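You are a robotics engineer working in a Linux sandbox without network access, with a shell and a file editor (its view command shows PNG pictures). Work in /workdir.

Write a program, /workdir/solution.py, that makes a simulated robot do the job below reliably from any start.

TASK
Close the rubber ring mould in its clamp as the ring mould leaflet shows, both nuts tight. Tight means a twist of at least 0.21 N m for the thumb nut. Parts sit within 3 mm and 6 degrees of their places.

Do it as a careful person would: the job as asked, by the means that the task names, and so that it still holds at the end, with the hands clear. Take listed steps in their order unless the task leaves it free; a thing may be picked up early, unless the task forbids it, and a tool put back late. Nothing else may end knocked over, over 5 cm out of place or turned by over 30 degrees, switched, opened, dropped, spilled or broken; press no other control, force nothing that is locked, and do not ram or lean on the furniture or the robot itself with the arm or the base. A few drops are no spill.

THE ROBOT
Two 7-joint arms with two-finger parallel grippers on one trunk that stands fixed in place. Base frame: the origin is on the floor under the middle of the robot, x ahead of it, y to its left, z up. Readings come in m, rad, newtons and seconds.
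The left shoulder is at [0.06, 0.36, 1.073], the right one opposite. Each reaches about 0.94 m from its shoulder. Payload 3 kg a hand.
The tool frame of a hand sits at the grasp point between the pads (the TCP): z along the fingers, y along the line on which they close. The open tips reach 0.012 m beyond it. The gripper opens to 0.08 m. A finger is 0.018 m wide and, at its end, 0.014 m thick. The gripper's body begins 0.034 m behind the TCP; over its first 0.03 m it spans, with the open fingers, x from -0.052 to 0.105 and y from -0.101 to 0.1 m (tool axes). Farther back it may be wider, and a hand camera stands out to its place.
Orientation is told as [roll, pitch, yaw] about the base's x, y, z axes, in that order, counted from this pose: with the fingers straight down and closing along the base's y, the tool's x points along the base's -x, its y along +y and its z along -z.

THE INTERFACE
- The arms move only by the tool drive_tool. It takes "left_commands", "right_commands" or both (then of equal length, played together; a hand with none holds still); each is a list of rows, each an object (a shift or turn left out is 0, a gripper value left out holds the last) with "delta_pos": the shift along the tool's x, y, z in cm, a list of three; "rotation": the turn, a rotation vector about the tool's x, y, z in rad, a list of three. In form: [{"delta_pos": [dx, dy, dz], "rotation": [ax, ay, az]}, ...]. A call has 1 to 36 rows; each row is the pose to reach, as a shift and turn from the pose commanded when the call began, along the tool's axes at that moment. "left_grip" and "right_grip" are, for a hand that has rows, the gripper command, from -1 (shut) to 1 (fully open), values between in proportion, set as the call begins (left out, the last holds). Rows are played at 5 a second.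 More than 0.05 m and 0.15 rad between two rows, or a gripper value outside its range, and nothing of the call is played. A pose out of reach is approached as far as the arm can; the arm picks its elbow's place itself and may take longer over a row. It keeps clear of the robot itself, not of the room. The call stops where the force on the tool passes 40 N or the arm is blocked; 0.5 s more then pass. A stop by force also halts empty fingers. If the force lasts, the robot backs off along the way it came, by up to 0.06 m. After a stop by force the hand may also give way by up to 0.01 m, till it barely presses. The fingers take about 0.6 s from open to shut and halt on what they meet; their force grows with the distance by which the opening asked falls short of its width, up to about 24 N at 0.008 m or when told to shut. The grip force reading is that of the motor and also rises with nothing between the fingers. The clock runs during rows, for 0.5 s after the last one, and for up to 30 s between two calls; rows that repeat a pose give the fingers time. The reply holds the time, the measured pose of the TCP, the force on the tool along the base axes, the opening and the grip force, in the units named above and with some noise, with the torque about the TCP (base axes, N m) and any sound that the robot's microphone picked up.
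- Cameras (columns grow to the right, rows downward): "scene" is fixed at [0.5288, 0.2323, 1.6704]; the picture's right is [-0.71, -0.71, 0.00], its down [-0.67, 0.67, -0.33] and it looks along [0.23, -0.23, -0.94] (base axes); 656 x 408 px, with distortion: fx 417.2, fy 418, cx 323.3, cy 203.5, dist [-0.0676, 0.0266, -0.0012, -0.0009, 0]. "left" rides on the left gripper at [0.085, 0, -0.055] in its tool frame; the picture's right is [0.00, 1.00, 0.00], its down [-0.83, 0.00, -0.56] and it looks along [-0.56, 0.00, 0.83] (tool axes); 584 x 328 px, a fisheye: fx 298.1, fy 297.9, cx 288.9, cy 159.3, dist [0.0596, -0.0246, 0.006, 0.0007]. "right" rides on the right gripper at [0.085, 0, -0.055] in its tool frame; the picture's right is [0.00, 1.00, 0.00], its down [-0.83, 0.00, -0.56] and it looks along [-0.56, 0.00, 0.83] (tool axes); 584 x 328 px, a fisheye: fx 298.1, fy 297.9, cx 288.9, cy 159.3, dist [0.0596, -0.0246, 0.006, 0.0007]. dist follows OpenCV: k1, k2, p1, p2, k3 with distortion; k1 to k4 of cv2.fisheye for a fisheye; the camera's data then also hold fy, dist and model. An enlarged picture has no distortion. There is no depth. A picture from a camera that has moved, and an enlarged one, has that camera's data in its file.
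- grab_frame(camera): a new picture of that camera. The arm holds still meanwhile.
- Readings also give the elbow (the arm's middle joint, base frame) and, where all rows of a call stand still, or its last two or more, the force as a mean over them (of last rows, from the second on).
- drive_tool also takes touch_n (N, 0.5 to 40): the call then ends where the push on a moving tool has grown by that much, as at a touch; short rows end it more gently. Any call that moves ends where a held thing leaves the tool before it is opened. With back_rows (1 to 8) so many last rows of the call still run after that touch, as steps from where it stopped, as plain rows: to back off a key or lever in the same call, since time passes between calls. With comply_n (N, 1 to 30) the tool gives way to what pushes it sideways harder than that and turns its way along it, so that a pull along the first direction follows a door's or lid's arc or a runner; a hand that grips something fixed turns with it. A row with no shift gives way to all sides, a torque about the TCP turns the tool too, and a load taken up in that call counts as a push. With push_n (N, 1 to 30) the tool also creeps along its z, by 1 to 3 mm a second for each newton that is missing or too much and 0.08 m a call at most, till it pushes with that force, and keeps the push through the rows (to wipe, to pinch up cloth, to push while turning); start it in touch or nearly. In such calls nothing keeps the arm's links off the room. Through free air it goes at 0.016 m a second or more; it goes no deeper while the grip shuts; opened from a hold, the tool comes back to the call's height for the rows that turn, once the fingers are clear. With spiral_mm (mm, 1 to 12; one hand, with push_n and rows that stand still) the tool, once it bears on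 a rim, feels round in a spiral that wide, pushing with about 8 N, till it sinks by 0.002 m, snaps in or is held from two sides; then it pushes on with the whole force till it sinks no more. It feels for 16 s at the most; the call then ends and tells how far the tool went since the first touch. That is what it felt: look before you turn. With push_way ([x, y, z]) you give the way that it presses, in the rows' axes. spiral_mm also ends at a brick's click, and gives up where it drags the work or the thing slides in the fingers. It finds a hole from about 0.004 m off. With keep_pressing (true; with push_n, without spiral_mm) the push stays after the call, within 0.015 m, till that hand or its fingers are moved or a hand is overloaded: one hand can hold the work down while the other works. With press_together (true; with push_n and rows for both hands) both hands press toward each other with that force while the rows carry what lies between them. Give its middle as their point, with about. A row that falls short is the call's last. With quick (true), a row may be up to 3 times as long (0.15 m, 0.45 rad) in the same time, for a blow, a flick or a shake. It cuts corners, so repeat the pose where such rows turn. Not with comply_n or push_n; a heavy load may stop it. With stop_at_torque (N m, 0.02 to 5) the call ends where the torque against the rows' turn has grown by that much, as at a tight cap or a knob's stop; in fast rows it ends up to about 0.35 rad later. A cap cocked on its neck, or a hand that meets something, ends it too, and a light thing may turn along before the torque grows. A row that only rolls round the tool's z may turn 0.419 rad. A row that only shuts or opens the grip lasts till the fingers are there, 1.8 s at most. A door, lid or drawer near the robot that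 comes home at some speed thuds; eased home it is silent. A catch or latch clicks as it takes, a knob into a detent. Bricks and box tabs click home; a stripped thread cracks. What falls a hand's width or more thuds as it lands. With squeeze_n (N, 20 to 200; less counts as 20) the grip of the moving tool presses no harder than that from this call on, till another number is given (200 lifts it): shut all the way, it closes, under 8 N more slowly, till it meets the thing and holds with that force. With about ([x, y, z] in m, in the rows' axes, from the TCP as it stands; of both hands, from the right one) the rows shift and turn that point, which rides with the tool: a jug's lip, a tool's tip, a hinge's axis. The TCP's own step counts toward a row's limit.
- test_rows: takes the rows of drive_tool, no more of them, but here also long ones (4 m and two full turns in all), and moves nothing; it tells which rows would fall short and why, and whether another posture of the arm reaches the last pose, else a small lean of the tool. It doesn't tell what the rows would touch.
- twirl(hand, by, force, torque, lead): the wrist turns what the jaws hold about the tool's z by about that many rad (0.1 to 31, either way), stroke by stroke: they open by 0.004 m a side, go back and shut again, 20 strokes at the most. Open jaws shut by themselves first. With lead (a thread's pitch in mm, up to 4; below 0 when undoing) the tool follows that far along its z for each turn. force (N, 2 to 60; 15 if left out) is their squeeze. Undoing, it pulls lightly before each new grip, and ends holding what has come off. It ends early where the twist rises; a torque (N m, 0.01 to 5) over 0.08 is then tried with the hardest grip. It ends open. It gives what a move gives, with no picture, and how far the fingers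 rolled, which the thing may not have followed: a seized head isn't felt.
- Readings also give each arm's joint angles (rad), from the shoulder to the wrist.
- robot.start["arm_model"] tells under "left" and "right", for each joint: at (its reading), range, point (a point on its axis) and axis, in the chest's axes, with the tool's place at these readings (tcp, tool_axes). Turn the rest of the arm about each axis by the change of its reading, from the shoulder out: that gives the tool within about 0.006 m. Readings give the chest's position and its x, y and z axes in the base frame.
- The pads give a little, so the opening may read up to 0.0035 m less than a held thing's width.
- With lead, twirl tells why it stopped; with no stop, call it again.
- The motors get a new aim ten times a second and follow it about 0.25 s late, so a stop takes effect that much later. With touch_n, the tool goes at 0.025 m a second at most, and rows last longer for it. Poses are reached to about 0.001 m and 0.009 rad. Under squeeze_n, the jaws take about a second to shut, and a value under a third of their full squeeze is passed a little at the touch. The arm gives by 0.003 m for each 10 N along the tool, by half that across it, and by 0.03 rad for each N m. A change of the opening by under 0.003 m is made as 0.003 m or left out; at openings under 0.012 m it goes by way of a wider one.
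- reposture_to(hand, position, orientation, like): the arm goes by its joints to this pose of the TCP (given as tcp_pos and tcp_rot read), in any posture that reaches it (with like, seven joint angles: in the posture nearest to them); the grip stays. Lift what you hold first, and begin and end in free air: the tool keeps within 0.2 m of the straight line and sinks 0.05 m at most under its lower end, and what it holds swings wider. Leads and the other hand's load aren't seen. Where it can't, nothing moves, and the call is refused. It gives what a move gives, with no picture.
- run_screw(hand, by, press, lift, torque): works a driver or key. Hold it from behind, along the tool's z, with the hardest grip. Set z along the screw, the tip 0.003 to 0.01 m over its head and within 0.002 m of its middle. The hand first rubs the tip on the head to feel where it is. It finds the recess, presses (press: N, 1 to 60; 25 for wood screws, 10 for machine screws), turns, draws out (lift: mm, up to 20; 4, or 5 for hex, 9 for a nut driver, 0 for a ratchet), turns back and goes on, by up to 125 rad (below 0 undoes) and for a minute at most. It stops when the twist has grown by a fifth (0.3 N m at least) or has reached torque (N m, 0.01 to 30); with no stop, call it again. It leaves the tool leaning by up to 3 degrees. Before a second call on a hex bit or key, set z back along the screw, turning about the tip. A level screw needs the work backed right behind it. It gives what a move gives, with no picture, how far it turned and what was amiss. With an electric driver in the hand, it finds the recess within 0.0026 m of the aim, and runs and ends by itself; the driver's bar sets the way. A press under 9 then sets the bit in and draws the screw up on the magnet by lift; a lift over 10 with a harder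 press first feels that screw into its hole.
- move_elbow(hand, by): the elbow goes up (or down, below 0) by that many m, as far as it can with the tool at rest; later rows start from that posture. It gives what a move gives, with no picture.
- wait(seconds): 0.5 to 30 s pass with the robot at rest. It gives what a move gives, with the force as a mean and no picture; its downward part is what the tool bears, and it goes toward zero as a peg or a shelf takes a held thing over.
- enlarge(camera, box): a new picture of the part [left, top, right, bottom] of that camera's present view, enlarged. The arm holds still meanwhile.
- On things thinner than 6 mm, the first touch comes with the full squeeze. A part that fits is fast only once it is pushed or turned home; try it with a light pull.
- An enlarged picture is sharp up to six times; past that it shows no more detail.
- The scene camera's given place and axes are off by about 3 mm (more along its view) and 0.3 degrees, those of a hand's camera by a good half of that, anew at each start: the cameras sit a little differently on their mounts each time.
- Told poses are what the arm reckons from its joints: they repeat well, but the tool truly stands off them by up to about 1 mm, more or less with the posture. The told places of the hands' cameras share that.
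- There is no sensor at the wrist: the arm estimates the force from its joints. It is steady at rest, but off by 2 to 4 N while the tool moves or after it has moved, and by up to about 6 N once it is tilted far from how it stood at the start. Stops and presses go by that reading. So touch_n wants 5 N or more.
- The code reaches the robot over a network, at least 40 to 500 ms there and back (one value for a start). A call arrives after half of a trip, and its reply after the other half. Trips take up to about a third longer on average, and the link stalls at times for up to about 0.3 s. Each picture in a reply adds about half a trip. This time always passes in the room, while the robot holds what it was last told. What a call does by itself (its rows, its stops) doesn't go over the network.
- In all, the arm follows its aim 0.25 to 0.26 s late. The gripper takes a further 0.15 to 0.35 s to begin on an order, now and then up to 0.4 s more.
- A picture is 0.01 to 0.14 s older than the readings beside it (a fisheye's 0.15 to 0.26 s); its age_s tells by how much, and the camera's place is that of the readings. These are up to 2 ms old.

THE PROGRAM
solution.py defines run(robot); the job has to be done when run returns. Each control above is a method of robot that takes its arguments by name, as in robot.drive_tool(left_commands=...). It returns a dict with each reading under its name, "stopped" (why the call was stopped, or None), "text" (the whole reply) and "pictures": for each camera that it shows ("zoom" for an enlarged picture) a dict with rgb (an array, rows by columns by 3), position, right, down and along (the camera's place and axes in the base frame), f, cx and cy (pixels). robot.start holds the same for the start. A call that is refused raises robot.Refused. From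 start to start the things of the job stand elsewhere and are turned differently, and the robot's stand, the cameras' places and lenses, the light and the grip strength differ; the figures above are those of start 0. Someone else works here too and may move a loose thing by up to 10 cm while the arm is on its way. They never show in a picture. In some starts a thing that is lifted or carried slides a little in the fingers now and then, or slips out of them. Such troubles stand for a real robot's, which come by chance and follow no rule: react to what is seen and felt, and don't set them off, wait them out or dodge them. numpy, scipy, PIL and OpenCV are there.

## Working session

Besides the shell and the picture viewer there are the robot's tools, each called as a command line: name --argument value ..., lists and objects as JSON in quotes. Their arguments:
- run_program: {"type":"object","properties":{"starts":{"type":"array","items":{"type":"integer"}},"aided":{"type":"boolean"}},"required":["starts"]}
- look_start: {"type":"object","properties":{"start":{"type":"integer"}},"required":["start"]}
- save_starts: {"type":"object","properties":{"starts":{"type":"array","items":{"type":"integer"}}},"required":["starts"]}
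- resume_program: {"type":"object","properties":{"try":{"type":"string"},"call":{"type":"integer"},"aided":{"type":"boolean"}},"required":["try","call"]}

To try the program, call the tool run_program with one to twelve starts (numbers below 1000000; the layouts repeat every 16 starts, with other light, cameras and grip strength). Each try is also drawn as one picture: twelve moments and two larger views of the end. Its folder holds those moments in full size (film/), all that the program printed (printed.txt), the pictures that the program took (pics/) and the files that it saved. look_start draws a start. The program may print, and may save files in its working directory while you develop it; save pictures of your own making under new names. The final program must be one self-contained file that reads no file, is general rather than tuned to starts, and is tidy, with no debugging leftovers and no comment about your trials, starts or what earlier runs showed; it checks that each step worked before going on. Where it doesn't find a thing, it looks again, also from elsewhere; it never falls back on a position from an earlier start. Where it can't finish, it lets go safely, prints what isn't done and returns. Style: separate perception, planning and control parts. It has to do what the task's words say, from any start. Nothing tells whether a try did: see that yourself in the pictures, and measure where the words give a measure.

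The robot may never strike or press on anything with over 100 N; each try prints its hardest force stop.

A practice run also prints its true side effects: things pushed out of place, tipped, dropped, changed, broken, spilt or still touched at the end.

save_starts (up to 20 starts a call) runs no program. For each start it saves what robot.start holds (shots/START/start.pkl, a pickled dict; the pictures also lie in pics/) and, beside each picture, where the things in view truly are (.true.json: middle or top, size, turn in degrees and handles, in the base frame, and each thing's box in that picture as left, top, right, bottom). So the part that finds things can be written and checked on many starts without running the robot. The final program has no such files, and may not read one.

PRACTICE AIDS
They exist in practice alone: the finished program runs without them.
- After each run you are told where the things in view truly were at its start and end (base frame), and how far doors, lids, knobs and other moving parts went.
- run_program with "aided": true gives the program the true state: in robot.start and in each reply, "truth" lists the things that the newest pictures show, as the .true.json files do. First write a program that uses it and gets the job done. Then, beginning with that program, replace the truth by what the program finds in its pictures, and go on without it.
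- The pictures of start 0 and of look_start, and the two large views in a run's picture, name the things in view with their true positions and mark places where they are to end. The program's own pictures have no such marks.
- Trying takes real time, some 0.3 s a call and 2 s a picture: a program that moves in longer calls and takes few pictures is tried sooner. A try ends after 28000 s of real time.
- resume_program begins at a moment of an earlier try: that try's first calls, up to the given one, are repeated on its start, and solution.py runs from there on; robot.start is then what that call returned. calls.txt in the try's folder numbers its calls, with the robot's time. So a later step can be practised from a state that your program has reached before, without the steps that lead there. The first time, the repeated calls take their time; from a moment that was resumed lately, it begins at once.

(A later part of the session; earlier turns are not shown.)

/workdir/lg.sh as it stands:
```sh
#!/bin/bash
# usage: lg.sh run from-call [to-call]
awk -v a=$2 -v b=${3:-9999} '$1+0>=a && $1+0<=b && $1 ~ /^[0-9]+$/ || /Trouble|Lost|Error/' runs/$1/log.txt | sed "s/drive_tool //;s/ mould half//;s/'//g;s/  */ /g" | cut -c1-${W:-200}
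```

```bash
cd /workdir && W=330 ./lg.sh 031_start68 190 203; echo; W=220 ./lg.sh 031_start74 55 125 | grep -v "fit "
```

```text
190 692 l n=8 {} p=[674.6 133.8 853.3] F=[ 0.9 1.4 -0.7] Mz=-0.11 w=45.5 j3=0.32 j7=-0.91 ez=1.28 | 
190 692 tighten 
191 696 l n=15 {left_grip: 0.12} p=[782.1 99.5 853.3] F=[-1.1 1.6 -1.1] Mz=0.06 w=45.5 j3=0.49 j7=-2.12 ez=1.17 | 
192 696 fit clamp v1 sup=0.84 d=[-0.3 0.1 -0.3] r=[0. 0. 0.1] 
192 696 fit clamp v1 sup=0.71 d=[-0. -0.4 0.1] r=[ 0. -0. 0.5] 
192 696 fit pressure plate v1 sup=0.99 d=[-0. -0. -0.1] r=[ 0. 0. -0.1] 
192 696 fit thumb nut v1 sup=0.96 d=[-0.1 -0. -0.1] r=[-0. 0. -0.] 
192 696 NUT ok=True play=0.87 []
193 698 l n=4 {} p=[782.3 99.6 825.1] F=[ 0. -0.5 0.2] Mz=0.07 w=45.5 j3=0.47 j7=-2.12 ez=1.16 | 
194 699 l n=6 {touch_n: 7.0} p=[782.1 99.6 808.5] F=[ 1.8 0.5 -0.3] Mz=0.19 w=45.5 j3=0.47 j7=-2.12 ez=1.15 | 
195 728 twirl l n=0 {hand: left, by: np.float64(7.88), torque: 0.2, lead: 1.25} p=[781.9 99.6 808.2] F=[1.3 2.1 0. ] Mz=0.03 w=44.5 j3=0.46 j7=-2.39 ez=1.15 | fingers rolled: 3.944 strokes: 3 stopped: the twist at the wrist rose to the torque asked for
196 731 l n=8 {} p=[781.4 99.9 853.3] F=[ 0.7 0.5 -0.7] Mz=-0.14 w=44.5 j3=0.48 j7=-2.39 ez=1.17 | 
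196 731 tighten 
197 736 l n=23 {left_grip: 0.12} p=[675.4 132.6 853.1] F=[-0.3 1.9 -0.2] Mz=0.02 w=44.5 j3=0.13 j7=-0.30 ez=1.29 | 
198 736 fit clamp v1 sup=0.79 d=[0.1 0.1 0. ] r=[ 0. 0. -0.1] 
198 736 fit clamp v1 sup=0.99 d=[ 0.1 0.3 -0.1] r=[-0. -0. -0.4] 
198 736 fit pressure plate v1 sup=0.95 d=[ 0.2 -0.1 -0. ] r=[-0. 0. 0.1] 
198 736 fit thumb nut v1 sup=0.90 d=[-0. 0. 0.] r=[-0. -0. -0.] 
198 736 NUT ok=True play=-0.10 []
199 738 l n=4 {} p=[675.3 133.5 823.9] F=[ 0.3 1.1 -0.7] Mz=0.05 w=44.5 j3=0.16 j7=-0.44 ez=1.27 | 
200 740 l n=6 {touch_n: 7.0} p=[675.1 133.8 807.7] F=[0.3 1.4 1.2] Mz=0.21 w=44.5 j3=0.15 j7=-0.44 ez=1.26 | 
201 794 twirl l n=0 {hand: left, by: 3.52, torque: 0.42, lead: 1.25} p=[675.1 134.7 807.8] F=[ 1.3 2. -1.9] Mz=-0.10 w=27.8 j3=1.26 j7=-3.67 ez=1.12 | fingers rolled: 2.845 strokes: 8 stopped: the arm has no room for the strokes
201 794 PRINT Set back: a nut could not be turned (the arm has no room for the strokes).
202 795 l n=1 {left_grip: -0.11} p=[675.1 134.8 807.9] F=[ 1.1 1.9 -1.9] Mz=-0.07 w=35.6 j3=1.26 j7=-3.66 ez=1.12 | 
203 796 l n=7 {} p=[675.1 134.7 807.9] F=[ 1.1 1.9 -1.9] Mz=-0.06 w=35.6 j3=1.26 j7=-3.66 ez=1.12 | left hand out of reach, approached as far as the arm can: row 1 (row 1: joint 7 at its end (1 is at the shoulder); short by 0.004 m and 0.0 rad)

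 55 193 l n=30 {left_grip: 1.0} p=[ 381.2 499.7 1073.7] F=[-2.6 -2.9 -0.6] Mz=-0.11 w=79.5 j3=0.39 j7=-0.65 ez=1.37 | 
 56 194 reposture_to l n=0 {hand: left, position: [0.3801, 0.4999, 1.0731], orientation: [0.0, 0.0, 0.0], like: [-0.41, -0.5, 0.0, 2.5, 0.0, 1.1, -0.41]} p=[ 379.6 499.7 1072.9] F=[-0.1 -3.2 -1.6] Mz=0.13 w=79.5 j3=0.10 
 57 200 r n=24 {right_grip: 0.45} p=[497.1 247.4 805.8] F=[-0.1 0. 0.1] Mz=0.26 w=57.9 j3=0.56 j7=1.90 ez=1.17 | 
 59 203 r n=7 {} p=[498.6 246.3 775. ] F=[-1. 0.7 0.2] Mz=0.38 w=57.9 j3=0.56 j7=1.91 ez=1.15 | 
 60 205 r n=5 {touch_n: 7.0} p=[498.3 245.2 759.5] F=[-0.3 0.9 0.7] Mz=0.29 w=57.9 j3=0.54 j7=1.92 ez=1.14 | 
 61 207 r n=1 {right_grip: -1.0} p=[498.3 245.1 759.7] F=[-0.2 1. 1.1] Mz=0.32 w=47.7 j3=0.54 j7=1.92 ez=1.14 | 
 61 207 line_up 
 62 209 r n=4 {} p=[498.1 245.6 774.4] F=[-0.5 1.2 -0.1] Mz=0.44 w=47.7 j3=0.55 j7=1.92 ez=1.15 | 
 63 215 r n=24 {} p=[528.2 90. 880. ] F=[-0.3 0.5 -0.8] Mz=0.36 w=47.7 j3=1.02 j7=-0.41 ez=1.24 | 
 65 218 r n=9 {} p=[636.6 99.3 790.1] F=[ 0.2 0.7 -2.4] Mz=0.28 w=47.7 j3=0.86 j7=-0.60 ez=1.14 | 
 66 218 MEAS slid=[-0.1 -0.6 0.3] off=[-0.4 -1.5 19.5] r=[-0.4 0.2 0.2]
 66 218 push_home 
 67 221 r n=3 {} p=[637.1 101. 780.9] F=[ 0. 0.4 -0.9] Mz=0.23 w=47.7 j3=0.85 j7=-0.59 ez=1.13 | 
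 68 223 r n=5 {touch_n: 7.0} p=[636.9 101. 771.6] F=[0.6 0.1 0.1] Mz=0.27 w=47.7 j3=0.84 j7=-0.60 ez=1.13 | stopped in row 5 (right hand): TOUCH
 69 225 r n=5 {push_n: 12.0} p=[637.8 101.2 771.6] F=[ 0. -4.2 8.8] Mz=0.05 w=47.7 j3=0.84 j7=-0.60 ez=1.13 | 
 70 225 MEAS slid=[ 0.3 0. -0.3] off=[1.2 0.6 0.7] r=[ 0.3 -0. 0. ]
 70 225 let_go 
 71 228 r n=1 {right_grip: 0.45} p=[638.1 101.2 771.5] F=[-0.7 -0.2 0.5] Mz=0.08 w=57.6 j3=0.84 j7=-0.60 ez=1.13 | 
 72 230 r n=8 {} p=[636.8 100.6 810.8] F=[-0.1 0.3 -0.7] Mz=0.21 w=57.6 j3=0.86 j7=-0.60 ez=1.15 | 
 73 232 r n=3 {} p=[638.3 101.2 816.4] F=[ 0. 0.7 -0.2] Mz=0.24 w=57.6 j3=0.86 j7=-0.61 ez=1.15 | 
 74 232 INPLACE yellow True mounted=True [(np.float64(0.2), 1.0), (np.float64(0.2), 1.0), (np.float64(0.3), 1.0)]
 74 232 carry_out stout core left cost=0.0 host=yellow tilt=[0.0, 0.0]
 75 238 r n=22 {right_grip: 1.0} p=[ 378.1 -498.7 1074.7] F=[-1.4 1. -0.3] Mz=0.24 w=79.5 j3=2.29 j7=0.22 ez=1.29 | 
 76 244 reposture_to r n=0 {hand: right, position: [0.3801, -0.5001, 1.0731], orientation: [0.0, 0.0, 0.0], like: [-0.41, -0.5, 0.0, 2.5, 0.0, 1.1, -0.41]} p=[ 380.4 -499.9 1073. ] F=[-0.5 0.5 0. ] Mz=0.41 w=79.5 j3=0.10
 77 248 l n=14 {left_grip: -0.31} p=[598.5 278.5 808.2] F=[-0.2 -1.2 1.6] Mz=0.05 w=27.5 j3=0.28 j7=-0.70 ez=1.32 | 
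 79 250 l n=4 {} p=[597.5 278.1 781.1] F=[ 0. -3. -0.4] Mz=0.16 w=27.5 j3=0.25 j7=-0.69 ez=1.30 | 
 80 252 l n=6 {touch_n: 7.0} p=[597. 277.9 763.5] F=[-2.3 -2. -2. ] Mz=-0.01 w=27.5 j3=0.23 j7=-0.67 ez=1.29 | 
 81 254 l n=1 {left_grip: -1.0} p=[597.1 278. 763.3] F=[-2.3 -1.5 -1.4] Mz=-0.01 w=18.4 j3=0.23 j7=-0.67 ez=1.29 | 
 81 254 line_up 
 82 256 l n=4 {} p=[597.2 277.9 777.9] F=[-2. -2.7 -0.9] Mz=-0.05 w=18.4 j3=0.24 j7=-0.68 ez=1.30 | 
 83 260 l n=16 {} p=[686.3 125.1 833.4] F=[-1.4 -1.7 -0.3] Mz=0.08 w=18.4 j3=0.28 j7=-0.42 ez=1.27 | 
 85 263 l n=7 {} p=[638.3 92. 806.2] F=[-1.6 -1.9 -0.3] Mz=0.04 w=18.4 j3=0.28 j7=-0.33 ez=1.27 | 
 86 263 MEAS slid=[-0.4 0.6 0.6] off=[-0.6 0.7 23.4] r=[0.5 0.3 0.1]
 86 263 push_home 
 87 266 l n=3 {} p=[638.4 92.3 795.6] F=[-0.7 -2.5 -0.6] Mz=0.01 w=18.4 j3=0.28 j7=-0.33 ez=1.26 | 
 88 267 l n=6 {touch_n: 7.0} p=[639.1 91.8 790.2] F=[-3.7 0.4 -0.6] Mz=0.02 w=18.4 j3=0.27 j7=-0.33 ez=1.26 | stopped in row 4 (left hand): TOUCH
 89 269 l n=5 {push_n: 12.0} p=[639.4 91.4 783. ] F=[-2. -1.6 6. ] Mz=-0.01 w=18.4 j3=0.26 j7=-0.33 ez=1.26 | 
 90 269 MEAS slid=[ 0.1 -0.6 -0.1] off=[ 0.7 -0.3 -0.1] r=[ 0.2 0. -0.4]
 90 269 let_go 
 91 274 l n=12 {left_grip: -0.46} p=[639.4 91.4 783. ] F=[-0.2 -2.6 0.7] Mz=0.00 w=21.4 j3=0.26 j7=-0.32 ez=1.26 | 
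 92 276 l n=1 {left_grip: -0.31} p=[639.4 91.4 783. ] F=[-0.2 -2.4 0.6] Mz=0.01 w=27.4 j3=0.26 j7=-0.32 ez=1.26 | 
 93 278 l n=8 {} p=[638.9 91.1 825.3] F=[-1.8 -2.3 -0.1] Mz=-0.13 w=27.4 j3=0.29 j7=-0.34 ez=1.28 | 
 94 278 INPLACE stout core True mounted=True [(np.float64(0.4), 0.91), (np.float64(0.4), 0.91), (np.float64(0.4), 0.91), (np.float64(3.1), 0.46)]
 94 278 PRINT Set back: the slim core cannot be brought to its place.
 95 281 l n=1 {left_grip: -0.11} p=[638.9 91.1 825.3] F=[-1.6 -2.3 -0.1] Mz=-0.12 w=35.4 j3=0.29 j7=-0.34 ez=1.28 | 
 96 283 l n=4 {} p=[638.8 91.4 844.9] F=[-0.1 -4.8 -0.7] Mz=0.04 w=35.4 j3=0.30 j7=-0.35 ez=1.29 | 
 97 287 l n=17 {left_grip: 1.0} p=[ 380.4 499. 1074.5] F=[-0.7 -3.7 -0.2] Mz=-0.05 w=79.8 j3=-0.04 j7=-0.38 ez=1.38 | 
 98 291 r n=13 {right_grip: 1.0} p=[ 518. -159.2 1086.9] F=[-0.7 0. -1.1] Mz=0.14 w=79.5 j3=0.60 j7=0.39 ez=1.38 | 
100 294 r n=9 {right_grip: 1.0} p=[ 695.5 -158.6 1081.7] F=[-1. 0.6 -1.2] Mz=0.23 w=79.5 j3=0.55 j7=0.43 ez=1.28 | 
102 299 r n=16 {right_grip: 1.0} p=[ 381.3 -500.9 1073.7] F=[0. 0.2 1.1] Mz=0.33 w=79.5 j3=0.14 j7=-0.49 ez=1.38 | 
103 303 l n=13 {left_grip: 1.0} p=[ 519.9 159.6 1089.1] F=[-0.9 -3.8 -0.1] Mz=-0.01 w=79.8 j3=0.41 j7=0.36 ez=1.38 | 
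105 306 l n=9 {left_grip: 1.0} p=[ 697.6 159.6 1082.9] F=[-1.7 -3.4 0.8] Mz=-0.05 w=79.8 j3=0.39 j7=0.38 ez=1.28 | 
106 306 survey -> [slim core]
107 322 l n=16 {left_grip: 1.0} p=[ 380.8 501. 1073.3] F=[-0.8 -1.6 0.6] Mz=0.11 w=79.8 j3=0.01 j7=-0.42 ez=1.38 | 
108 327 r n=18 {right_grip: 1.0} p=[ 713.6 -39.6 1055. ] F=[-0.5 0.1 -0.6] Mz=0.40 w=79.5 j3=0.59 j7=0.62 ez=1.27 | 
110 331 r n=12 {right_grip: 1.0} p=[ 586.4 -339.3 1086.4] F=[-0.5 1.2 -0.7] Mz=0.32 w=79.5 j3=0.61 j7=0.13 ez=1.36 | 
112 335 r n=13 {right_grip: 1.0} p=[ 559.1 28.5 1083.2] F=[-0.7 -0.1 -1. ] Mz=0.38 w=79.5 j3=0.77 j7=0.36 ez=1.29 | 
114 341 r n=18 {right_grip: 1.0} p=[ 381.6 -500.4 1073.8] F=[0.1 2.1 0.6] Mz=0.40 w=79.5 j3=0.17 j7=-0.51 ez=1.38 | 
115 345 l n=18 {left_grip: 1.0} p=[ 714. 39.5 1057.1] F=[-1.3 -2.1 -2.3] Mz=0.01 w=79.8 j3=0.44 j7=0.57 ez=1.27 | 
117 349 l n=12 {left_grip: 1.0} p=[ 590.4 340.2 1088.5] F=[-0.8 -2.6 -0.7] Mz=0.05 w=79.8 j3=0.39 j7=0.09 ez=1.36 | 
119 354 l n=13 {left_grip: 1.0} p=[ 561.6 -28.9 1086.4] F=[-1.5 -3.6 -0.2] Mz=-0.01 w=79.8 j3=0.63 j7=0.32 ez=1.30 | 
120 354 survey -> [slim core]
121 375 l n=11 {left_grip: 1.0} p=[595.8 141.4 877.1] F=[-1.5 -1.8 0.2] Mz=0.05 w=79.8 j3=0.51 j7=0.26 ez=1.34 | 
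122 375 INPLACE slim core False mounted=False [(np.float64(-0.2), 0.2), (np.float64(2.7), 0.21), (np.float64(5.4), 0.22), (np.float64(5.5), 0.23)]
123 380 l n=16 {left_grip: 1.0} p=[ 380. 501.1 1070.9] F=[-1.7 -2.5 -1.2] Mz=0.01 w=79.8 j3=0.15 j7=-0.51 ez=1.38 | 
124 384 r n=16 {right_grip: 1.0} p=[444.6 -80.7 853.3] F=[-1.7 1.1 1.3] Mz=0.21 w=79.5 j3=0.67 j7=0.31 ez=1.36 | 
125 384 IDENT slim core True [(slim core, array([478.2, -56.2, 741.1]), 0, ), (sprue bush, array([804.1, 243.5, 741. ]), 0, )]
125 384 carry_out slim core left cost=0.0 host=yellow tilt=[0.0, 0.0]
```

```bash
cd /workdir && grep -h "twirl" runs/029*/log.txt runs/03[12]*/log.txt >/dev/null; for r in runs/029* runs/03[12]*; do echo "== $r"; grep "twirl" $r/log.txt | grep -v "'torque': 0.08" | sed -E "s/np.float64//; s/'hand': '[a-z]*', //; s/, 'lead': 1.25//; s/n=0 //; s/the twist at the wrist rose to the torque asked for/ROSE/; s/stops so far[^N]*N//; s/p=\[[^]]*\]//; s/fingers rolled//" | cut -c1-170; done
```

```text
== runs/029_start64
396  1292   twirl l {'by': (8.34), 'torque': 0.2}  F=[-0.2 -0.5  0.1] Mz=0.04 w=45.3 j3=0.43 j7=-1.98 ez=1.19 | : 5.393 strokes: 4 stopped: ROSE
403  1331   twirl r {'by': (3.91), 'torque': 0.42}  F=[ 0.5 -2.5 -0.9] Mz=0.11 w=45.6 j3=-0.28 j7=1.00 ez=1.16 | : 3.508 strokes: 3 stopped: ROSE
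411  1369   twirl l {'by': 3.52, 'torque': 0.42}  F=[-1.2  0.3  0.3] Mz=-0.04 w=44.3 j3=0.39 j7=-1.02 ez=1.19 | : 3.526 strokes: 3
417  1391   twirl l {'by': 3.52, 'torque': 0.3}  F=[ 0.4 -1.2  0.9] Mz=0.05 w=43.7 j3=0.40 j7=-1.13 ez=1.19 | : 0.192 strokes: 2 stopped: ROSE
424  1418   twirl r {'by': 3.52, 'torque': 0.42}  F=[0.4 1.3 0.2] Mz=0.10 w=45.9 j3=-0.17 j7=1.64 ez=1.16 | : 3.526 strokes: 2
430  1460   twirl r {'by': (3.75), 'torque': 0.3}  F=[ 1.  -0.9 -1. ] Mz=0.16 w=44.3 j3=0.15 j7=-0.33 ez=1.17 | : 3.752 strokes: 4
436  1485   twirl r {'by': 3.52, 'torque': 0.3}  F=[ 0.5 -0.7 -0.3] Mz=0.13 w=45.9 j3=0.27 j7=-1.02 ez=1.16 | : 0.384 strokes: 2 stopped: ROSE
== runs/029_start69
224   870   twirl r {'by': (8.64), 'torque': 0.2}  F=[ 1.   2.4 -0.4] Mz=0.01 w=43.4 j3=0.02 j7=0.30 ez=1.18 | : 3.159 strokes: 3 stopped: ROSE
230   926   twirl r {'by': 3.52, 'torque': 0.42}  F=[ 0.4  1.7 -0.8] Mz=0.03 w=45.8 j3=-0.07 j7=0.73 ez=1.26 | : 2.845 strokes: 6 stopped: ROSE
236   976   twirl r {'by': (4.58), 'torque': 0.42}  F=[-0.3  0.6 -0.7] Mz=0.25 w=44.2 j3=0.25 j7=-1.00 ez=1.18 | : 3.875 strokes: 5 stopped: ROSE
242  1021   twirl r {'by': 3.52, 'torque': 0.42}  F=[ 0.6  1.4 -0.9] Mz=0.11 w=45.8 j3=-0.26 j7=0.69 ez=1.25 | : 3.526 strokes: 4
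248  1045   twirl r {'by': 3.52, 'torque': 0.3}  F=[0.3 2.6 1.4] Mz=0.16 w=45.5 j3=-0.23 j7=0.57 ez=1.25 | : 0.384 strokes: 2 stopped: ROSE
== runs/029_start70
231   916   twirl l {'by': (7.46), 'torque': 0.2}  F=[-1.2  1.9  2. ] Mz=-0.11 w=45.4 j3=0.20 j7=-0.88 ez=1.21 | : 2.81 strokes: 4 stopped: ROSE
238   957   twirl r {'by': 3.52, 'torque': 0.42}  F=[ 0.6  0.3 -1. ] Mz=0.08 w=45.2 j3=0.09 j7=0.23 ez=1.21 | : 1.623 strokes: 4 stopped: ROSE
245  1008   twirl l {'by': (6.44), 'torque': 0.42}  F=[-1.2 -1.4  1.5] Mz=-0.05 w=44.1 j3=0.24 j7=-1.11 ez=1.21 | : 6.44 strokes: 4
251  1057   twirl l {'by': (5.5), 'torque': 0.3}  F=[-1.2  0.1  2.4] Mz=-0.11 w=46.0 j3=0.29 j7=-1.31 ez=1.20 | : 3.299 strokes: 5 stopped: ROSE
258  1096   twirl r {'by': (3.53), 'torque': 0.42}  F=[ 0.9  1.  -0.3] Mz=0.11 w=44.3 j3=0.08 j7=-0.85 ez=1.21 | : 3.526 strokes: 3
264  1125   twirl r {'by': 3.52, 'torque': 0.3}  F=[ 0.7  1.3 -0.1] Mz=0.00 w=44.5 j3=-0.13 j7=0.40 ez=1.21 | : 2.356 strokes: 3 stopped: ROSE
== runs/029_start79
237   958   twirl r {'by': (7.93), 'torque': 0.2}  F=[ 0.9 -1.2  0.1] Mz=0.06 w=44.4 j3=0.18 j7=-0.79 ez=1.16 | : 4.102 strokes: 4 stopped: ROSE
244  1005   twirl l {'by': (4.39), 'torque': 0.42}  F=[0.7 1.  2.1] Mz=-0.02 w=43.6 j3=0.20 j7=-1.03 ez=1.14 | : 2.985 strokes: 4 stopped: ROSE
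251  1045   twirl r {'by': (4.46), 'torque': 0.42}  F=[ 0.4  0.5 -0.4] Mz=-0.04 w=44.0 j3=0.05 j7=-0.43 ez=1.16 | : 4.468 strokes: 3
257  1067   twirl r {'by': (4.89), 'torque': 0.3}  F=[ 0.9 -0.6 -0.5] Mz=-0.07 w=44.1 j3=0.17 j7=-1.03 ez=1.16 | : 0.035 strokes: 2 stopped: ROSE
265  1110   twirl l {'by': (4.82), 'torque': 0.42}  F=[ 0.1 -0.2  1.9] Mz=-0.06 w=44.4 j3=0.45 j7=-2.70 ez=1.13 | : 4.817 strokes: 3
271  1137   twirl l {'by': (5.1), 'torque': 0.3}  F=[-0.4 -0.8  0.5] Mz=0.01 w=44.1 j3=0.35 j7=-2.02 ez=1.14 | : 0.646 strokes: 2 stopped: ROSE
== runs/031_start66
224   812   twirl r {'by': (5.71), 'torque': 0.2}  F=[ 0.3  1.1 -1.3] Mz=0.02 w=44.1 j3=-0.19 j7=1.88 ez=1.28 | : 2.827 strokes: 3 stopped: ROSE
230   838   twirl r {'by': 3.52, 'torque': 0.42}  F=[ 1.2  0.2 -0.1] Mz=0.02 w=44.1 j3=0.15 j7=0.43 ez=1.25 | : 0.716 strokes: 2 stopped: ROSE
236   884   twirl r {'by': 3.52, 'torque': 0.42}  F=[ 0.3 -0.2 -1.2] Mz=0.05 w=45.2 j3=-0.27 j7=1.97 ez=1.28 | : 3.526 strokes: 5
242   942   twirl r {'by': 3.52, 'torque': 0.3}  F=[ 3.6  1.2 -1.3] Mz=-0.06 w=43.7 j3=0.10 j7=-0.42 ez=1.28 | : 3.159 strokes: 6 stopped: ROSE
248   990   twirl r {'by': 3.52, 'torque': 0.42}  F=[ 0.9  0.5 -2.4] Mz=0.11 w=43.7 j3=0.31 j7=-0.84 ez=1.25 | : 2.618 strokes: 5 stopped: ROSE
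== runs/031_start67
192   737   twirl r {'by': (7.91), 'torque': 0.2}  F=[ 2.4 -0.5  0. ] Mz=-0.25 w=45.4 j3=-0.21 j7=1.12 ez=1.32 | : 4.939 strokes: 4 stopped: ROSE
198   773   twirl r {'by': 3.52, 'torque': 0.42}  F=[ 1.1  0.4 -0.1] Mz=-0.27 w=44.5 j3=-0.10 j7=0.90 ez=1.27 | : 3.526 strokes: 4
204   804   twirl r {'by': (3.8), 'torque': 0.3}  F=[ 0.8 -0.1  0.8] Mz=-0.39 w=44.5 j3=-0.29 j7=1.94 ez=1.27 | : 3.805 strokes: 3
211   844   twirl r {'by': (4.01), 'torque': 0.3}  F=[ 1.2 -0.1  0.9] Mz=-0.37 w=45.2 j3=-0.19 j7=1.58 ez=1.27 | : 4.014 strokes: 3
217   881   twirl r {'by': 3.52, 'torque': 0.3}  F=[0.6 1.  2.3] Mz=-0.22 w=44.5 j3=-0.08 j7=1.06 ez=1.27 | : 3.526 strokes: 3
245   974   twirl r {'by': (5.22), 'torque': 0.2}  F=[0.5 0.3 1.5] Mz=-0.31 w=45.5 j3=0.49 j7=0.42 ez=1.32 | : 0.017 strokes: 2 stopped: ROSE
251  1018   twirl r {'by': (3.71), 'torque': 0.42}  F=[0.  0.6 2.9] Mz=-0.27 w=45.6 j3=-0.06 j7=1.76 ez=1.27 | : 3.7 strokes: 6
258  1049   twirl r {'by': (3.64), 'torque': 0.3}  F=[-0.2 -1.2  2.5] Mz=-0.32 w=45.6 j3=0.56 j7=-1.70 ez=1.25 | : 0.384 strokes: 2 stopped: ROSE
264  1093   twirl r {'by': (3.84), 'torque': 0.42}  F=[ 0.8 -0.2  1.7] Mz=-0.23 w=46.0 j3=-0.16 j7=0.80 ez=1.33 | : 3.84 strokes: 4
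270  1118   twirl r {'by': (3.85), 'torque': 0.3}  F=[ 0.2 -0.7  0.3] Mz=-0.25 w=44.0 j3=-0.10 j7=0.27 ez=1.33 | : 0.75 strokes: 2 stopped: ROSE
278  1187   twirl l {'by': (5.09), 'torque': 0.42}  F=[-0.2 -0.7  0.2] Mz=-0.09 w=44.2 j3=0.31 j7=-0.85 ez=1.26 | : 5.096 strokes: 6
284  1209   twirl l {'by': (5.43), 'torque': 0.3}  F=[-0.3 -0.6 -0.5] Mz=-0.04 w=44.0 j3=0.54 j7=-2.05 ez=1.25 | : 0.192 strokes: 2 stopped: ROSE
== runs/031_start68
195   728   twirl l {'by': (7.88), 'torque': 0.2}  F=[1.3 2.1 0. ] Mz=0.03 w=44.5 j3=0.46 j7=-2.39 ez=1.15 | : 3.944 strokes: 3 stopped: ROSE
201   794   twirl l {'by': 3.52, 'torque': 0.42}  F=[ 1.3  2.  -1.9] Mz=-0.10 w=27.8 j3=1.26 j7=-3.67 ez=1.12 | : 2.845 strokes: 8 stopped: the arm has no room for the st
230   881   twirl l {'by': (4.03), 'torque': 0.2}  F=[ 2.   1.8 -0.2] Mz=-0.03 w=45.5 j3=0.75 j7=-2.26 ez=1.13 | : 0.279 strokes: 2 stopped: ROSE
236   924   twirl l {'by': 3.52, 'torque': 0.42}  F=[ 0.5  0.3 -2.1] Mz=0.02 w=45.2 j3=0.74 j7=-3.05 ez=1.23 | : 3.526 strokes: 5
242   950   twirl l {'by': 3.52, 'torque': 0.3}  F=[ 1.1  0.1 -1.4] Mz=-0.04 w=43.7 j3=0.17 j7=0.04 ez=1.26 | : 0.017 strokes: 2 stopped: ROSE
248   983   twirl l {'by': (4.02), 'torque': 0.42}  F=[ 1.3  1.7 -1.1] Mz=0.00 w=45.5 j3=0.52 j7=-2.79 ez=1.15 | : 4.032 strokes: 2
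254  1005   twirl l {'by': (4.22), 'torque': 0.3}  F=[1.7 0.8 0.8] Mz=-0.01 w=43.7 j3=0.40 j7=-2.09 ez=1.15 | : 0.017 strokes: 2 stopped: ROSE
260  1036   twirl l {'by': 3.52, 'torque': 0.42}  F=[ 0.6 -0.6  0.7] Mz=0.03 w=44.2 j3=0.70 j7=-3.18 ez=1.23 | : 3.526 strokes: 3
266  1064   twirl l {'by': 3.52, 'torque': 0.3}  F=[ 1.3 -0.7 -1.9] Mz=-0.03 w=46.0 j3=0.15 j7=-0.17 ez=1.26 | : 0.384 strokes: 2 stopped: ROSE
== runs/031_start71
243   912   twirl l {'by': (8.41), 'torque': 0.2}  F=[ 0.5 -1.3  0.5] Mz=-0.09 w=44.6 j3=0.49 j7=-2.26 ez=1.18 | : 4.067 strokes: 3 stopped: ROSE
249   942   twirl l {'by': (3.63), 'torque': 0.42}  F=[1.6 0.  0.7] Mz=-0.07 w=44.2 j3=0.11 j7=0.23 ez=1.26 | : 0.436 strokes: 2 stopped: ROSE
255  1005   twirl l {'by': (4.86), 'torque': 0.42}  F=[ 1.2 -0.1  0.7] Mz=-0.12 w=44.6 j3=0.16 j7=-0.47 ez=1.19 | : 4.852 strokes: 6
261  1030   twirl l {'by': (4.72), 'torque': 0.3}  F=[ 0.9  1.1 -0.2] Mz=-0.04 w=44.6 j3=0.45 j7=-2.11 ez=1.18 | : 0.192 strokes: 2 stopped: ROSE
267  1054   twirl l {'by': (4.08), 'torque': 0.42}  F=[ 1.7 -1.  -0.3] Mz=-0.25 w=44.6 j3=0.68 j7=-2.76 ez=1.23 | : 4.084 strokes: 2
273  1087   twirl l {'by': (3.91), 'torque': 0.3}  F=[ 0.3 -0.7  0.7] Mz=-0.23 w=43.9 j3=0.50 j7=-1.54 ez=1.25 | : 1.728 strokes: 3 stopped: ROSE
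== runs/031_start72
== runs/031_start73
266  1003   twirl l {'by': (6.79), 'torque': 0.2}  F=[ 0.2 -1.3  2.1] Mz=-0.10 w=44.5 j3=0.25 j7=-1.04 ez=1.23 | : 2.688 strokes: 4 stopped: ROSE
272  1028   twirl l {'by': 3.52, 'torque': 0.42}  F=[ 0.2 -1.3  1.6] Mz=-0.15 w=43.9 j3=0.50 j7=-2.24 ez=1.17 | : 3.526 strokes: 2
278  1054   twirl l {'by': 3.52, 'torque': 0.3}  F=[-0.7 -1.2  1.2] Mz=-0.10 w=43.9 j3=0.01 j7=0.54 ez=1.18 | : 0.035 strokes: 2 stopped: ROSE
284  1103   twirl l {'by': (4.95), 'torque': 0.42}  F=[ 1.1 -1.   2.1] Mz=-0.03 w=44.2 j3=0.26 j7=-1.01 ez=1.22 | : 3.176 strokes: 5 stopped: ROSE
290  1136   twirl l {'by': 3.52, 'torque': 0.42}  F=[-0.8 -2.7  1.6] Mz=-0.15 w=45.6 j3=0.42 j7=-1.68 ez=1.17 | : 3.526 strokes: 3
296  1162   twirl l {'by': 3.52, 'torque': 0.3}  F=[0.1 1.  1.8] Mz=-0.02 w=44.5 j3=0.55 j7=-2.75 ez=1.16 | : 3.526 strokes: 2
303  1193   twirl r {'by': (3.67), 'torque': 0.3}  F=[-1.8  1.1  1.5] Mz=-0.15 w=44.5 j3=0.39 j7=-0.76 ez=1.16 | : 0.035 strokes: 2 stopped: ROSE
== runs/031_start74
253  1050   twirl l {'by': (7.81), 'torque': 0.2}  F=[-1.1 -3.7 -0.5] Mz=0.00 w=45.4 j3=0.33 j7=-1.00 ez=1.29 | : 3.107 strokes: 4 stopped: ROSE
260  1094   twirl r {'by': (4.59), 'torque': 0.42}  F=[0.6 0.5 0.6] Mz=0.14 w=45.4 j3=0.07 j7=0.89 ez=1.22 | : 4.59 strokes: 3
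266  1135   twirl r {'by': 3.52, 'torque': 0.3}  F=[ 0.1  1.1 -0.4] Mz=0.25 w=45.4 j3=0.10 j7=0.53 ez=1.22 | : 2.286 strokes: 4 stopped: ROSE
274  1179   twirl l {'by': (5.29), 'torque': 0.42}  F=[-0.6 -3.6 -0.5] Mz=0.05 w=43.5 j3=0.72 j7=-3.02 ez=1.26 | : 5.288 strokes: 3
280  1207   twirl l {'by': (5.44), 'torque': 0.3}  F=[-0.6 -2.2  1.6] Mz=0.06 w=45.4 j3=0.50 j7=-1.76 ez=1.28 | : 0.384 strokes: 2 stopped: ROSE
288  1270   twirl r {'by': (3.69), 'torque': 0.42}  F=[-1.4  1.2  0.1] Mz=0.28 w=45.4 j3=0.30 j7=-0.12 ez=1.22 | : 3.473 strokes: 5 stopped: ROSE
== runs/031_start75
231   813   twirl l {'by': (9.01), 'torque': 0.2}  F=[1.2 1.6 0.8] Mz=-0.15 w=45.5 j3=0.31 j7=-1.28 ez=1.22 | : 4.119 strokes: 4 stopped: ROSE
237   841   twirl l {'by': 3.52, 'torque': 0.42}  F=[-0.9  2.9 -0.6] Mz=-0.06 w=45.9 j3=0.12 j7=0.02 ez=1.18 | : 1.047 strokes: 2 stopped: ROSE
243   875   twirl l {'by': (5.09), 'torque': 0.42}  F=[-0.9  1.2  0. ] Mz=-0.06 w=44.4 j3=0.61 j7=-2.84 ez=1.20 | : 5.096 strokes: 3
249   899   twirl l {'by': (4.99), 'torque': 0.3}  F=[-1.   1.5  0.3] Mz=-0.10 w=44.0 j3=0.31 j7=-1.14 ez=1.22 | : 0.192 strokes: 2 stopped: ROSE
255   926   twirl l {'by': 3.52, 'torque': 0.42}  F=[ 1.1  0.7 -1.5] Mz=-0.11 w=45.9 j3=0.27 j7=-0.67 ez=1.18 | : 0.995 strokes: 2 stopped: ROSE
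== runs/031_start76
217   777   twirl r {'by': (8.07), 'torque': 0.2}  F=[ 0.  -1.2 -0.2] Mz=0.02 w=44.5 j3=-0.00 j7=0.70 ez=1.22 | : 3.142 strokes: 3 stopped: ROSE
223   811   twirl r {'by': (3.56), 'torque': 0.42}  F=[ 0.9 -2.   0.3] Mz=0.01 w=43.7 j3=-0.33 j7=1.89 ez=1.25 | : 3.56 strokes: 4
229   839   twirl r {'by': 3.52, 'torque': 0.3}  F=[1.5 0.  0. ] Mz=-0.04 w=45.2 j3=0.25 j7=-1.00 ez=1.25 | : 0.663 strokes: 2 stopped: ROSE
235   882   twirl r {'by': (4.78), 'torque': 0.42}  F=[-1.2 -1.   0.5] Mz=0.06 w=44.5 j3=0.23 j7=-0.52 ez=1.22 | : 4.782 strokes: 3
242   913   twirl l {'by': (6.21), 'torque': 0.3}  F=[-2.   0.9 -0.4] Mz=0.03 w=45.6 j3=0.53 j7=-2.19 ez=1.18 | : 1.466 strokes: 3 stopped: ROSE
249   954   twirl r {'by': (4.16), 'torque': 0.42}  F=[ 1.  -1.6 -1.4] Mz=-0.17 w=44.5 j3=0.02 j7=-0.28 ez=1.25 | : 4.154 strokes: 3
255   978   twirl r {'by': (3.99), 'torque': 0.3}  F=[ 0.6 -1.6 -1. ] Mz=-0.10 w=44.5 j3=0.16 j7=-0.96 ez=1.25 | : 0.175 strokes: 2 stopped: ROSE
== runs/031_start77
254   848   twirl l {'by': (8.85), 'torque': 0.2}  F=[0.6 1.9 1.9] Mz=0.11 w=45.9 j3=0.40 j7=-1.68 ez=1.22 | : 4.573 strokes: 5 stopped: ROSE
261   888   twirl r {'by': 3.52, 'torque': 0.42}  F=[ 0.5 -1.6  0.1] Mz=0.10 w=44.3 j3=0.30 j7=-0.19 ez=1.23 | : 2.042 strokes: 3 stopped: ROSE
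268   926   twirl l {'by': (5.02), 'torque': 0.42}  F=[-0.1  1.8  0.9] Mz=0.07 w=45.4 j3=0.61 j7=-2.79 ez=1.20 | : 5.009 strokes: 3
274   950   twirl l {'by': (5.64), 'torque': 0.3}  F=[1.1 0.  0.3] Mz=0.12 w=43.7 j3=0.30 j7=-1.03 ez=1.22 | : 0.035 strokes: 2 stopped: ROSE
280   970   twirl l {'by': 3.52, 'torque': 0.42}  F=[2.3 0.9 0.8] Mz=0.11 w=44.3 j3=0.61 j7=-2.72 ez=1.16 | : 3.526 strokes: 2
287   999   twirl l {'by': 3.52, 'torque': 0.3}  F=[0.9 0.6 0. ] Mz=0.16 w=45.4 j3=0.04 j7=0.61 ez=1.19 | : 0.367 strokes: 2 stopped: ROSE
== runs/031_start78
205   757   twirl l {'by': (11.02), 'torque': 0.2}  F=[-0.1  1.1  0.2] Mz=0.02 w=44.2 j3=0.72 j7=-2.76 ez=1.21 | : 5.463 strokes: 4 stopped: ROSE
213   799   twirl r {'by': (4.02), 'torque': 0.42}  F=[-0.1  0.4  1.7] Mz=0.08 w=45.4 j3=0.17 j7=-0.09 ez=1.29 | : 4.014 strokes: 3
219   824   twirl r {'by': 3.52, 'torque': 0.3}  F=[0.1 0.2 0.6] Mz=-0.04 w=45.4 j3=0.21 j7=-0.42 ez=1.29 | : 0.367 strokes: 2 stopped: ROSE
226   880   twirl l {'by': (6.37), 'torque': 0.42}  F=[1.1 0.1 0.7] Mz=0.03 w=45.3 j3=0.50 j7=-1.39 ez=1.23 | : 3.438 strokes: 5 stopped: ROSE
233   917   twirl r {'by': 3.52, 'torque': 0.42}  F=[ 0.1 -0.2  1.6] Mz=0.05 w=45.4 j3=0.14 j7=-0.51 ez=1.29 | : 3.526 strokes: 3
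239   940   twirl r {'by': (3.58), 'torque': 0.3}  F=[0.7 0.2 1. ] Mz=-0.04 w=45.6 j3=0.13 j7=-0.45 ez=1.29 | : 0.384 strokes: 2 stopped: ROSE
== runs/031_start80
298  1028   twirl r {'by': (8.21), 'torque': 0.2}  F=[-1.1 -1.2 -0.2] Mz=-0.05 w=44.6 j3=0.13 j7=-0.02 ez=1.24 | : 6.528 strokes: 5 stopped: ROSE
304  1050   twirl r {'by': (3.52), 'torque': 0.42}  F=[-2.9  0.1 -0.8] Mz=-0.01 w=44.3 j3=-0.12 j7=1.36 ez=1.13 | : 3.526 strokes: 2
310  1075   twirl r {'by': 3.52, 'torque': 0.3}  F=[-2.8 -0.8 -1.6] Mz=-0.03 w=43.9 j3=-0.17 j7=1.50 ez=1.13 | : 3.526 strokes: 2
317  1103   twirl r {'by': 3.52, 'torque': 0.3}  F=[-2.6 -0.7 -0.2] Mz=-0.07 w=44.3 j3=0.42 j7=-2.32 ez=1.13 | : 0.192 strokes: 2 stopped: ROSE
323  1138   twirl r {'by': 3.52, 'torque': 0.42}  F=[-1.2 -0.3 -0.6] Mz=-0.17 w=44.3 j3=-0.10 j7=0.88 ez=1.25 | : 3.526 strokes: 3
329  1177   twirl r {'by': 3.52, 'torque': 0.3}  F=[-1.4  0.6 -0.5] Mz=-0.01 w=44.6 j3=0.18 j7=-0.38 ez=1.24 | : 3.107 strokes: 4 stopped: ROSE
335  1204   twirl r {'by': 3.52, 'torque': 0.42}  F=[-0.3  0.3 -0.1] Mz=-0.09 w=44.3 j3=0.23 j7=-0.90 ez=1.13 | : 1.187 strokes: 3 stopped: ROSE
== runs/032_start72
302  1040   twirl r {'by': (8.84), 'torque': 0.2}  F=[ 0.8 -0.7  0.6] Mz=0.03 w=43.6 j3=0.28 j7=-0.80 ez=1.25 | : 5.411 strokes: 4 stopped: ROSE
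308  1080   twirl r {'by': (3.64), 'torque': 0.42}  F=[ 1.1 -0.1  0.9] Mz=-0.10 w=45.5 j3=0.04 j7=-0.09 ez=1.31 | : 2.862 strokes: 4 stopped: ROSE
314  1104   twirl r {'by': (4.12), 'torque': 0.42}  F=[-0.1  1.1  1. ] Mz=0.23 w=44.2 j3=-0.21 j7=1.57 ez=1.25 | : 4.119 strokes: 2
321  1134   twirl r {'by': 3.52, 'torque': 0.3}  F=[ 1.1 -0.3 -0.1] Mz=0.16 w=45.5 j3=0.41 j7=-1.60 ez=1.24 | : 0.384 strokes: 2 stopped: ROSE
327  1168   twirl r {'by': (3.57), 'torque': 0.42}  F=[1.9 0.5 2. ] Mz=0.17 w=43.9 j3=-0.09 j7=0.94 ez=1.31 | : 1.239 strokes: 4 stopped: ROSE
```

```bash
cd /workdir && ls /tmp/*.py | head -80; ls runs | tr '\n' ' '; grep -l "force=" /tmp/*.py | head; cat exp.sh
```

```text
/tmp/a.py
/tmp/b.py
/tmp/c.py
/tmp/e1.py
/tmp/e2.py
/tmp/ed1.py
/tmp/ed2.py
/tmp/ih.py
/tmp/m.py
/tmp/neg.py
/tmp/p.py
/tmp/q.py
/tmp/q2.py
/tmp/r72.py
/tmp/s.py
/tmp/s2.py
/tmp/s3.py
/tmp/s4.py
/tmp/s5.py
/tmp/solution_025.py
/tmp/sq.py
/tmp/t.py
/tmp/x.py
001_start0 003_start0 004_start2 005_start2 006_start2 007_start11 008_start16 008_start17 008_start18 008_start19 008_start20 008_start21 008_start22 008_start23 009_start24 009_start25 009_start26 009_start27 009_start28 009_start29 009_start30 009_start31 010_start2 010_start7 011_start2 011_start7 012_start2 012_start7 013_start2 013_start7 014_start2 014_start7 015_start7 016_start7 017_start7 018_start2 018_start7 019_start2 019_start7 020_start2 021_start2 022_start32 022_start33 022_start37 022_start40 022_start41 022_start43 022_start44 023_start43 024_start43 025_start50 025_start51 025_start52 025_start53 025_start54 025_start55 025_start56 025_start58 025_start59 025_start61 025_start62 025_start63 026_start55 027_start55 028_start55 029_start64 029_start69 029_start70 029_start79 030_start70 031_start66 031_start67 031_start68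 031_start71 031_start72 031_start73 031_start74 031_start75 031_start76 031_start77 031_start78 031_start80 032_start72 /tmp/e2.py
/tmp/ed1.py
#!/bin/bash
# builds an experiment: src + hook + given body (defines experiment(spy))
cd /workdir; cat src/*.py dev_hook.py $1 > solution.py
cat >> solution.py <<'F'
def run(robot):
    spy=Spy(robot)
    try: experiment(spy)
    except BaseException as e: spy.say(traceback.format_exc());print(repr(e))
F
```

```bash
cd /workdir && cat /tmp/e2.py; cat /tmp/e1.py | head -40; for r in 017_start7 019_start7 020_start2 021_start2 023_start43 024_start43; do echo == $r; grep -E "twirl|PRINT|TW|Mz" runs/$r/log.txt | grep -E "twirl|PRINT" | sed -E "s/np.float64//; s/'hand': '[a-z]*', //; s/, 'lead': 1.25//; s/n=0 //; s/the twist at the wrist rose to the torque asked for/ROSE/; s/stops so far[^N]*N//; s/p=\[[^]]*\]//; s/fingers rolled//" | cut -c1-170 | tail -14; done
```

```text
def down(job,nut):
    hand=job.look_at_nut(nut)
    yaw = yaw_of(nut.pose) + np.pi / 12
    yaw += np.round(wrapped(yaw_of(hand.pose @ make_pose(axes=FINGERS_DOWN)) - yaw) / NUT.period) * NUT.period
    job.come_down(hand, nut, flat_pose(*nut.position) @ grip_pose(NUT, yaw))
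    return hand
def roll(job,spy,nut,T,step=0.1,n=7):
    hand=down(job,nut)
    hand.play([hand.pose],-1.0)
    p=hand.pose
    r=hand.play([p@flat_pose(yaw=step*(i+1)) for i in range(n)],stop_at_torque=T)
    spy.say(f'   ROLL T={T} turned={np.degrees(yaw_of(inverse(p)@hand.pose)):.1f} gf={hand.read("grip_force")} {r}')
    hand.open_to(NUT.width+4*FINGER_GAP);hand.play([hand.pose]*4);hand.rise(HOVER)
def experiment(job,spy):
    A,B=job.scene.nuts
    for nut,by,torque in ((A,4.5,0.1),(B,9,0.1),(B,3,0.15),(A,3,0.2),(B,3,0.25),(A,3,0.3),(B,3,0.35),(A,3,0.4),(B,3,0.6),(A,3,0.6)):
        hand=down(job,nut)
        hand.reading=spy.twirl(hand=hand.side,by=by,torque=torque,lead=1.25,force=60)
        hand.rise(HOVER)
    for nut,T in ((B,0.3),(A,0.4),(B,0.5),(A,0.7),(B,1.0)):
        roll(job,spy,nut,T)
    job.look_at_nut(A)
    spy.say(str([t for t in spy.truth if 'nut' in t['name']]))

def experiment(job,spy):
    sc=job.scene
    def peek(hand,tag):
        hand.look()
        spy.say(f"    PEEK {tag} {[(t['centre'],t['tilt']) for t in spy.truth if 'bush' in t['name']]}")
    def let_go(self,hand,thing,pose):
        peek(hand,'touched');hand.open_to(opening_for(thing.shape));peek(hand,'opened')
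        self.scene.put(thing,pose);self.scene.held=None;hand.rise(HOVER)
    Job.let_go=let_go
    for k in range(9):
        try:
            if sc.bush.stands:
                p0=sc.bush.position.copy()
                m=job.planner.best_spot_move(sc.bush,(0.0,),lambda p:np.linalg.norm(p[:3,3]-p0)>.03 and job.planner.upright_slacks(p[:3,3]).max()>.05,lambda p:0.0)
            else: m=job.planner.righting_move(sc.bush)
            job.make_move(m)
        except Trouble as e:
            print('T',e);job.get_clear();job.survey();job.look_for_missing()
== 017_start7
  1   580   twirl r {'by': 8.0, 'force': 15, 'torque': 0.05}  F=[ 0.9  0.7 -0.2] Mz=-0.01 w=45.4 j3=-0.04 j7=1.09 ez=1.25 | : 4.852 strokes: 9
  3   627   twirl r {'by': 8.0, 'force': 15, 'torque': 0.3}  F=[ 2.1 -0.1 -0.1] Mz=-0.11 w=42.4 j3=0.19 j7=0.04 ez=1.25 | : 5.515 strokes: 5 stopped: ROSE
  5   664   twirl r {'by': 8.0, 'force': 15, 'torque': 0.3}  F=[1.1 0.5 0. ] Mz=0.11 w=44.4 j3=0.24 j7=-0.24 ez=1.25 | : 2.147 strokes: 5 stopped: ROSE
  7   694   twirl r {'by': 8.0, 'force': 15, 'torque': 0.4}  F=[ 0.5 -0.4 -0.7] Mz=0.04 w=44.4 j3=0.26 j7=-0.34 ez=1.25 | : 2.932 strokes: 4 stopped: ROSE
== 019_start7
133   271 PRINT Looking again: the part slipped out of the fingers.
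211   476   twirl l {'by': (29.7), 'torque': 0.08}  F=[ 1.6 -0.3  0.5] Mz=0.06 w=45.4 j3=0.62 j7=-3.31 ez=1.18 | : 14.137 strokes: 6
212   547   twirl l {'by': (15.57), 'torque': 0.08}  F=[0.5 0.5 0.9] Mz=-0.07 w=45.4 j3=0.62 j7=-3.31 ez=1.17 | : 12.584 strokes: 7
213   576   twirl l {'by': (2.98), 'torque': 0.08}  F=[0.2 0.1 0.2] Mz=-0.08 w=45.9 j3=0.43 j7=-2.15 ez=1.19 | : 2.985 strokes: 3
221   654   twirl l {'by': 31.0, 'torque': 0.08}  F=[ 0.3 -0.1 -0.2] Mz=0.02 w=44.5 j3=0.77 j7=-3.37 ez=1.23 | : 16.93 strokes: 6
222   726   twirl l {'by': (15.28), 'torque': 0.08}  F=[1.2 1.7 1.3] Mz=0.02 w=42.4 j3=0.70 j7=-2.98 ez=1.23 | : 15.289 strokes: 6
226   737 PRINT EXC SystemExit()
== 020_start2
255   810   twirl r {'by': 6.03, 'torque': 0.12}  F=[ 0.2 -0.5  0. ] Mz=0.00 w=44.5 j3=0.04 j7=0.74 ez=1.25 | : 6.039 strokes: 3
263   853   twirl r {'by': 12.57, 'torque': 0.2}  F=[ 0.  -0.2  0.8] Mz=0.06 w=44.5 j3=0.02 j7=0.55 ez=1.28 | : 5.568 strokes: 4 stopped: ROSE
270   901   twirl r {'by': 12.57, 'torque': 0.35}  F=[ 0.3 -0.5  0.9] Mz=0.06 w=45.2 j3=-0.15 j7=1.43 ez=1.25 | : 3.421 strokes: 4 stopped: ROSE
277   930   twirl r {'by': 12.57, 'torque': 0.35}  F=[ 0.2 -1.  -0.1] Mz=0.02 w=45.8 j3=0.36 j7=-1.38 ez=1.27 | : 0.785 strokes: 2 stopped: ROSE
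283  1004   twirl r {'by': 12.57, 'torque': 0.35}  F=[ 0.1 -0.6 -0.7] Mz=0.00 w=45.2 j3=-0.60 j7=0.89 ez=1.23 | : 5.969 strokes: 7
284  1019   twirl r {'by': 6.6, 'torque': 0.35}  F=[-0.1 -0.6  0.7] Mz=0.11 w=45.8 j3=-0.50 j7=0.67 ez=1.24 | : 0.541 strokes: 2 stopped: ROSE
292  1075   twirl r {'by': 12.57, 'torque': 0.35}  F=[-0.1  0.   0.5] Mz=-0.16 w=45.8 j3=0.48 j7=-3.04 ez=1.26 | : 5.009 strokes: 6 stopped: ROSE
== 021_start2
253   807   twirl r {'by': 4.5, 'torque': 0.1, 'force': 60}  F=[ 0.1 -0.9  0.9] Mz=0.12 w=44.3 j3=0.33 j7=-0.62 ez=1.24 | : 4.503 strokes: 3
259   847   twirl r {'by': 9, 'torque': 0.1, 'force': 60}  F=[-0.4 -0.2 -0.2] Mz=-0.02 w=44.1 j3=0.09 j7=0.34 ez=1.28 | : 5.794 strokes: 4 stopped: ROSE
266   874   twirl r {'by': 3, 'torque': 0.15, 'force': 60}  F=[ 0.1 -0.5  0.1] Mz=-0.11 w=45.2 j3=0.24 j7=-0.55 ez=1.27 | : 0.454 strokes: 2 stopped: ROSE
272   902   twirl r {'by': 3, 'torque': 0.2, 'force': 60}  F=[ 0.  -0.7  0. ] Mz=0.04 w=45.0 j3=-0.07 j7=1.37 ez=1.25 | : 0.977 strokes: 2 stopped: ROSE
279   929   twirl r {'by': 3, 'torque': 0.25, 'force': 60}  F=[ 0.8 -1.   0.5] Mz=0.05 w=43.3 j3=0.31 j7=-0.91 ez=1.27 | : 0.035 strokes: 2 stopped: ROSE
285   953   twirl r {'by': 3, 'torque': 0.3, 'force': 60}  F=[ 0.5 -0.5 -0.3] Mz=0.25 w=43.3 j3=0.07 j7=0.62 ez=1.25 | : 0.035 strokes: 2 stopped: ROSE
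291   977   twirl r {'by': 3, 'torque': 0.35, 'force': 60}  F=[-0.8 -0.4  0.4] Mz=0.13 w=43.3 j3=0.29 j7=-0.78 ez=1.27 | : 0.035 strokes: 2 stopped: ROSE
297  1005   twirl r {'by': 3, 'torque': 0.4, 'force': 60}  F=[ 0.2 -0.2 -0.5] Mz=0.05 w=45.2 j3=0.02 j7=0.90 ez=1.25 | : 0.681 strokes: 2 stopped: ROSE
304  1031   twirl r {'by': 3, 'torque': 0.6, 'force': 60}  F=[-0.8  0.   0.3] Mz=0.10 w=43.3 j3=0.25 j7=-0.55 ez=1.27 | : 0.175 strokes: 2 stopped: ROSE
311  1055   twirl l {'by': 3, 'torque': 0.6, 'force': 60}  F=[-0.2 -0.9  0. ] Mz=-0.22 w=43.5 j3=-1.87 j7=-2.83 ez=1.15 | : 3.002 strokes: 2
== 023_start43
== 024_start43
```

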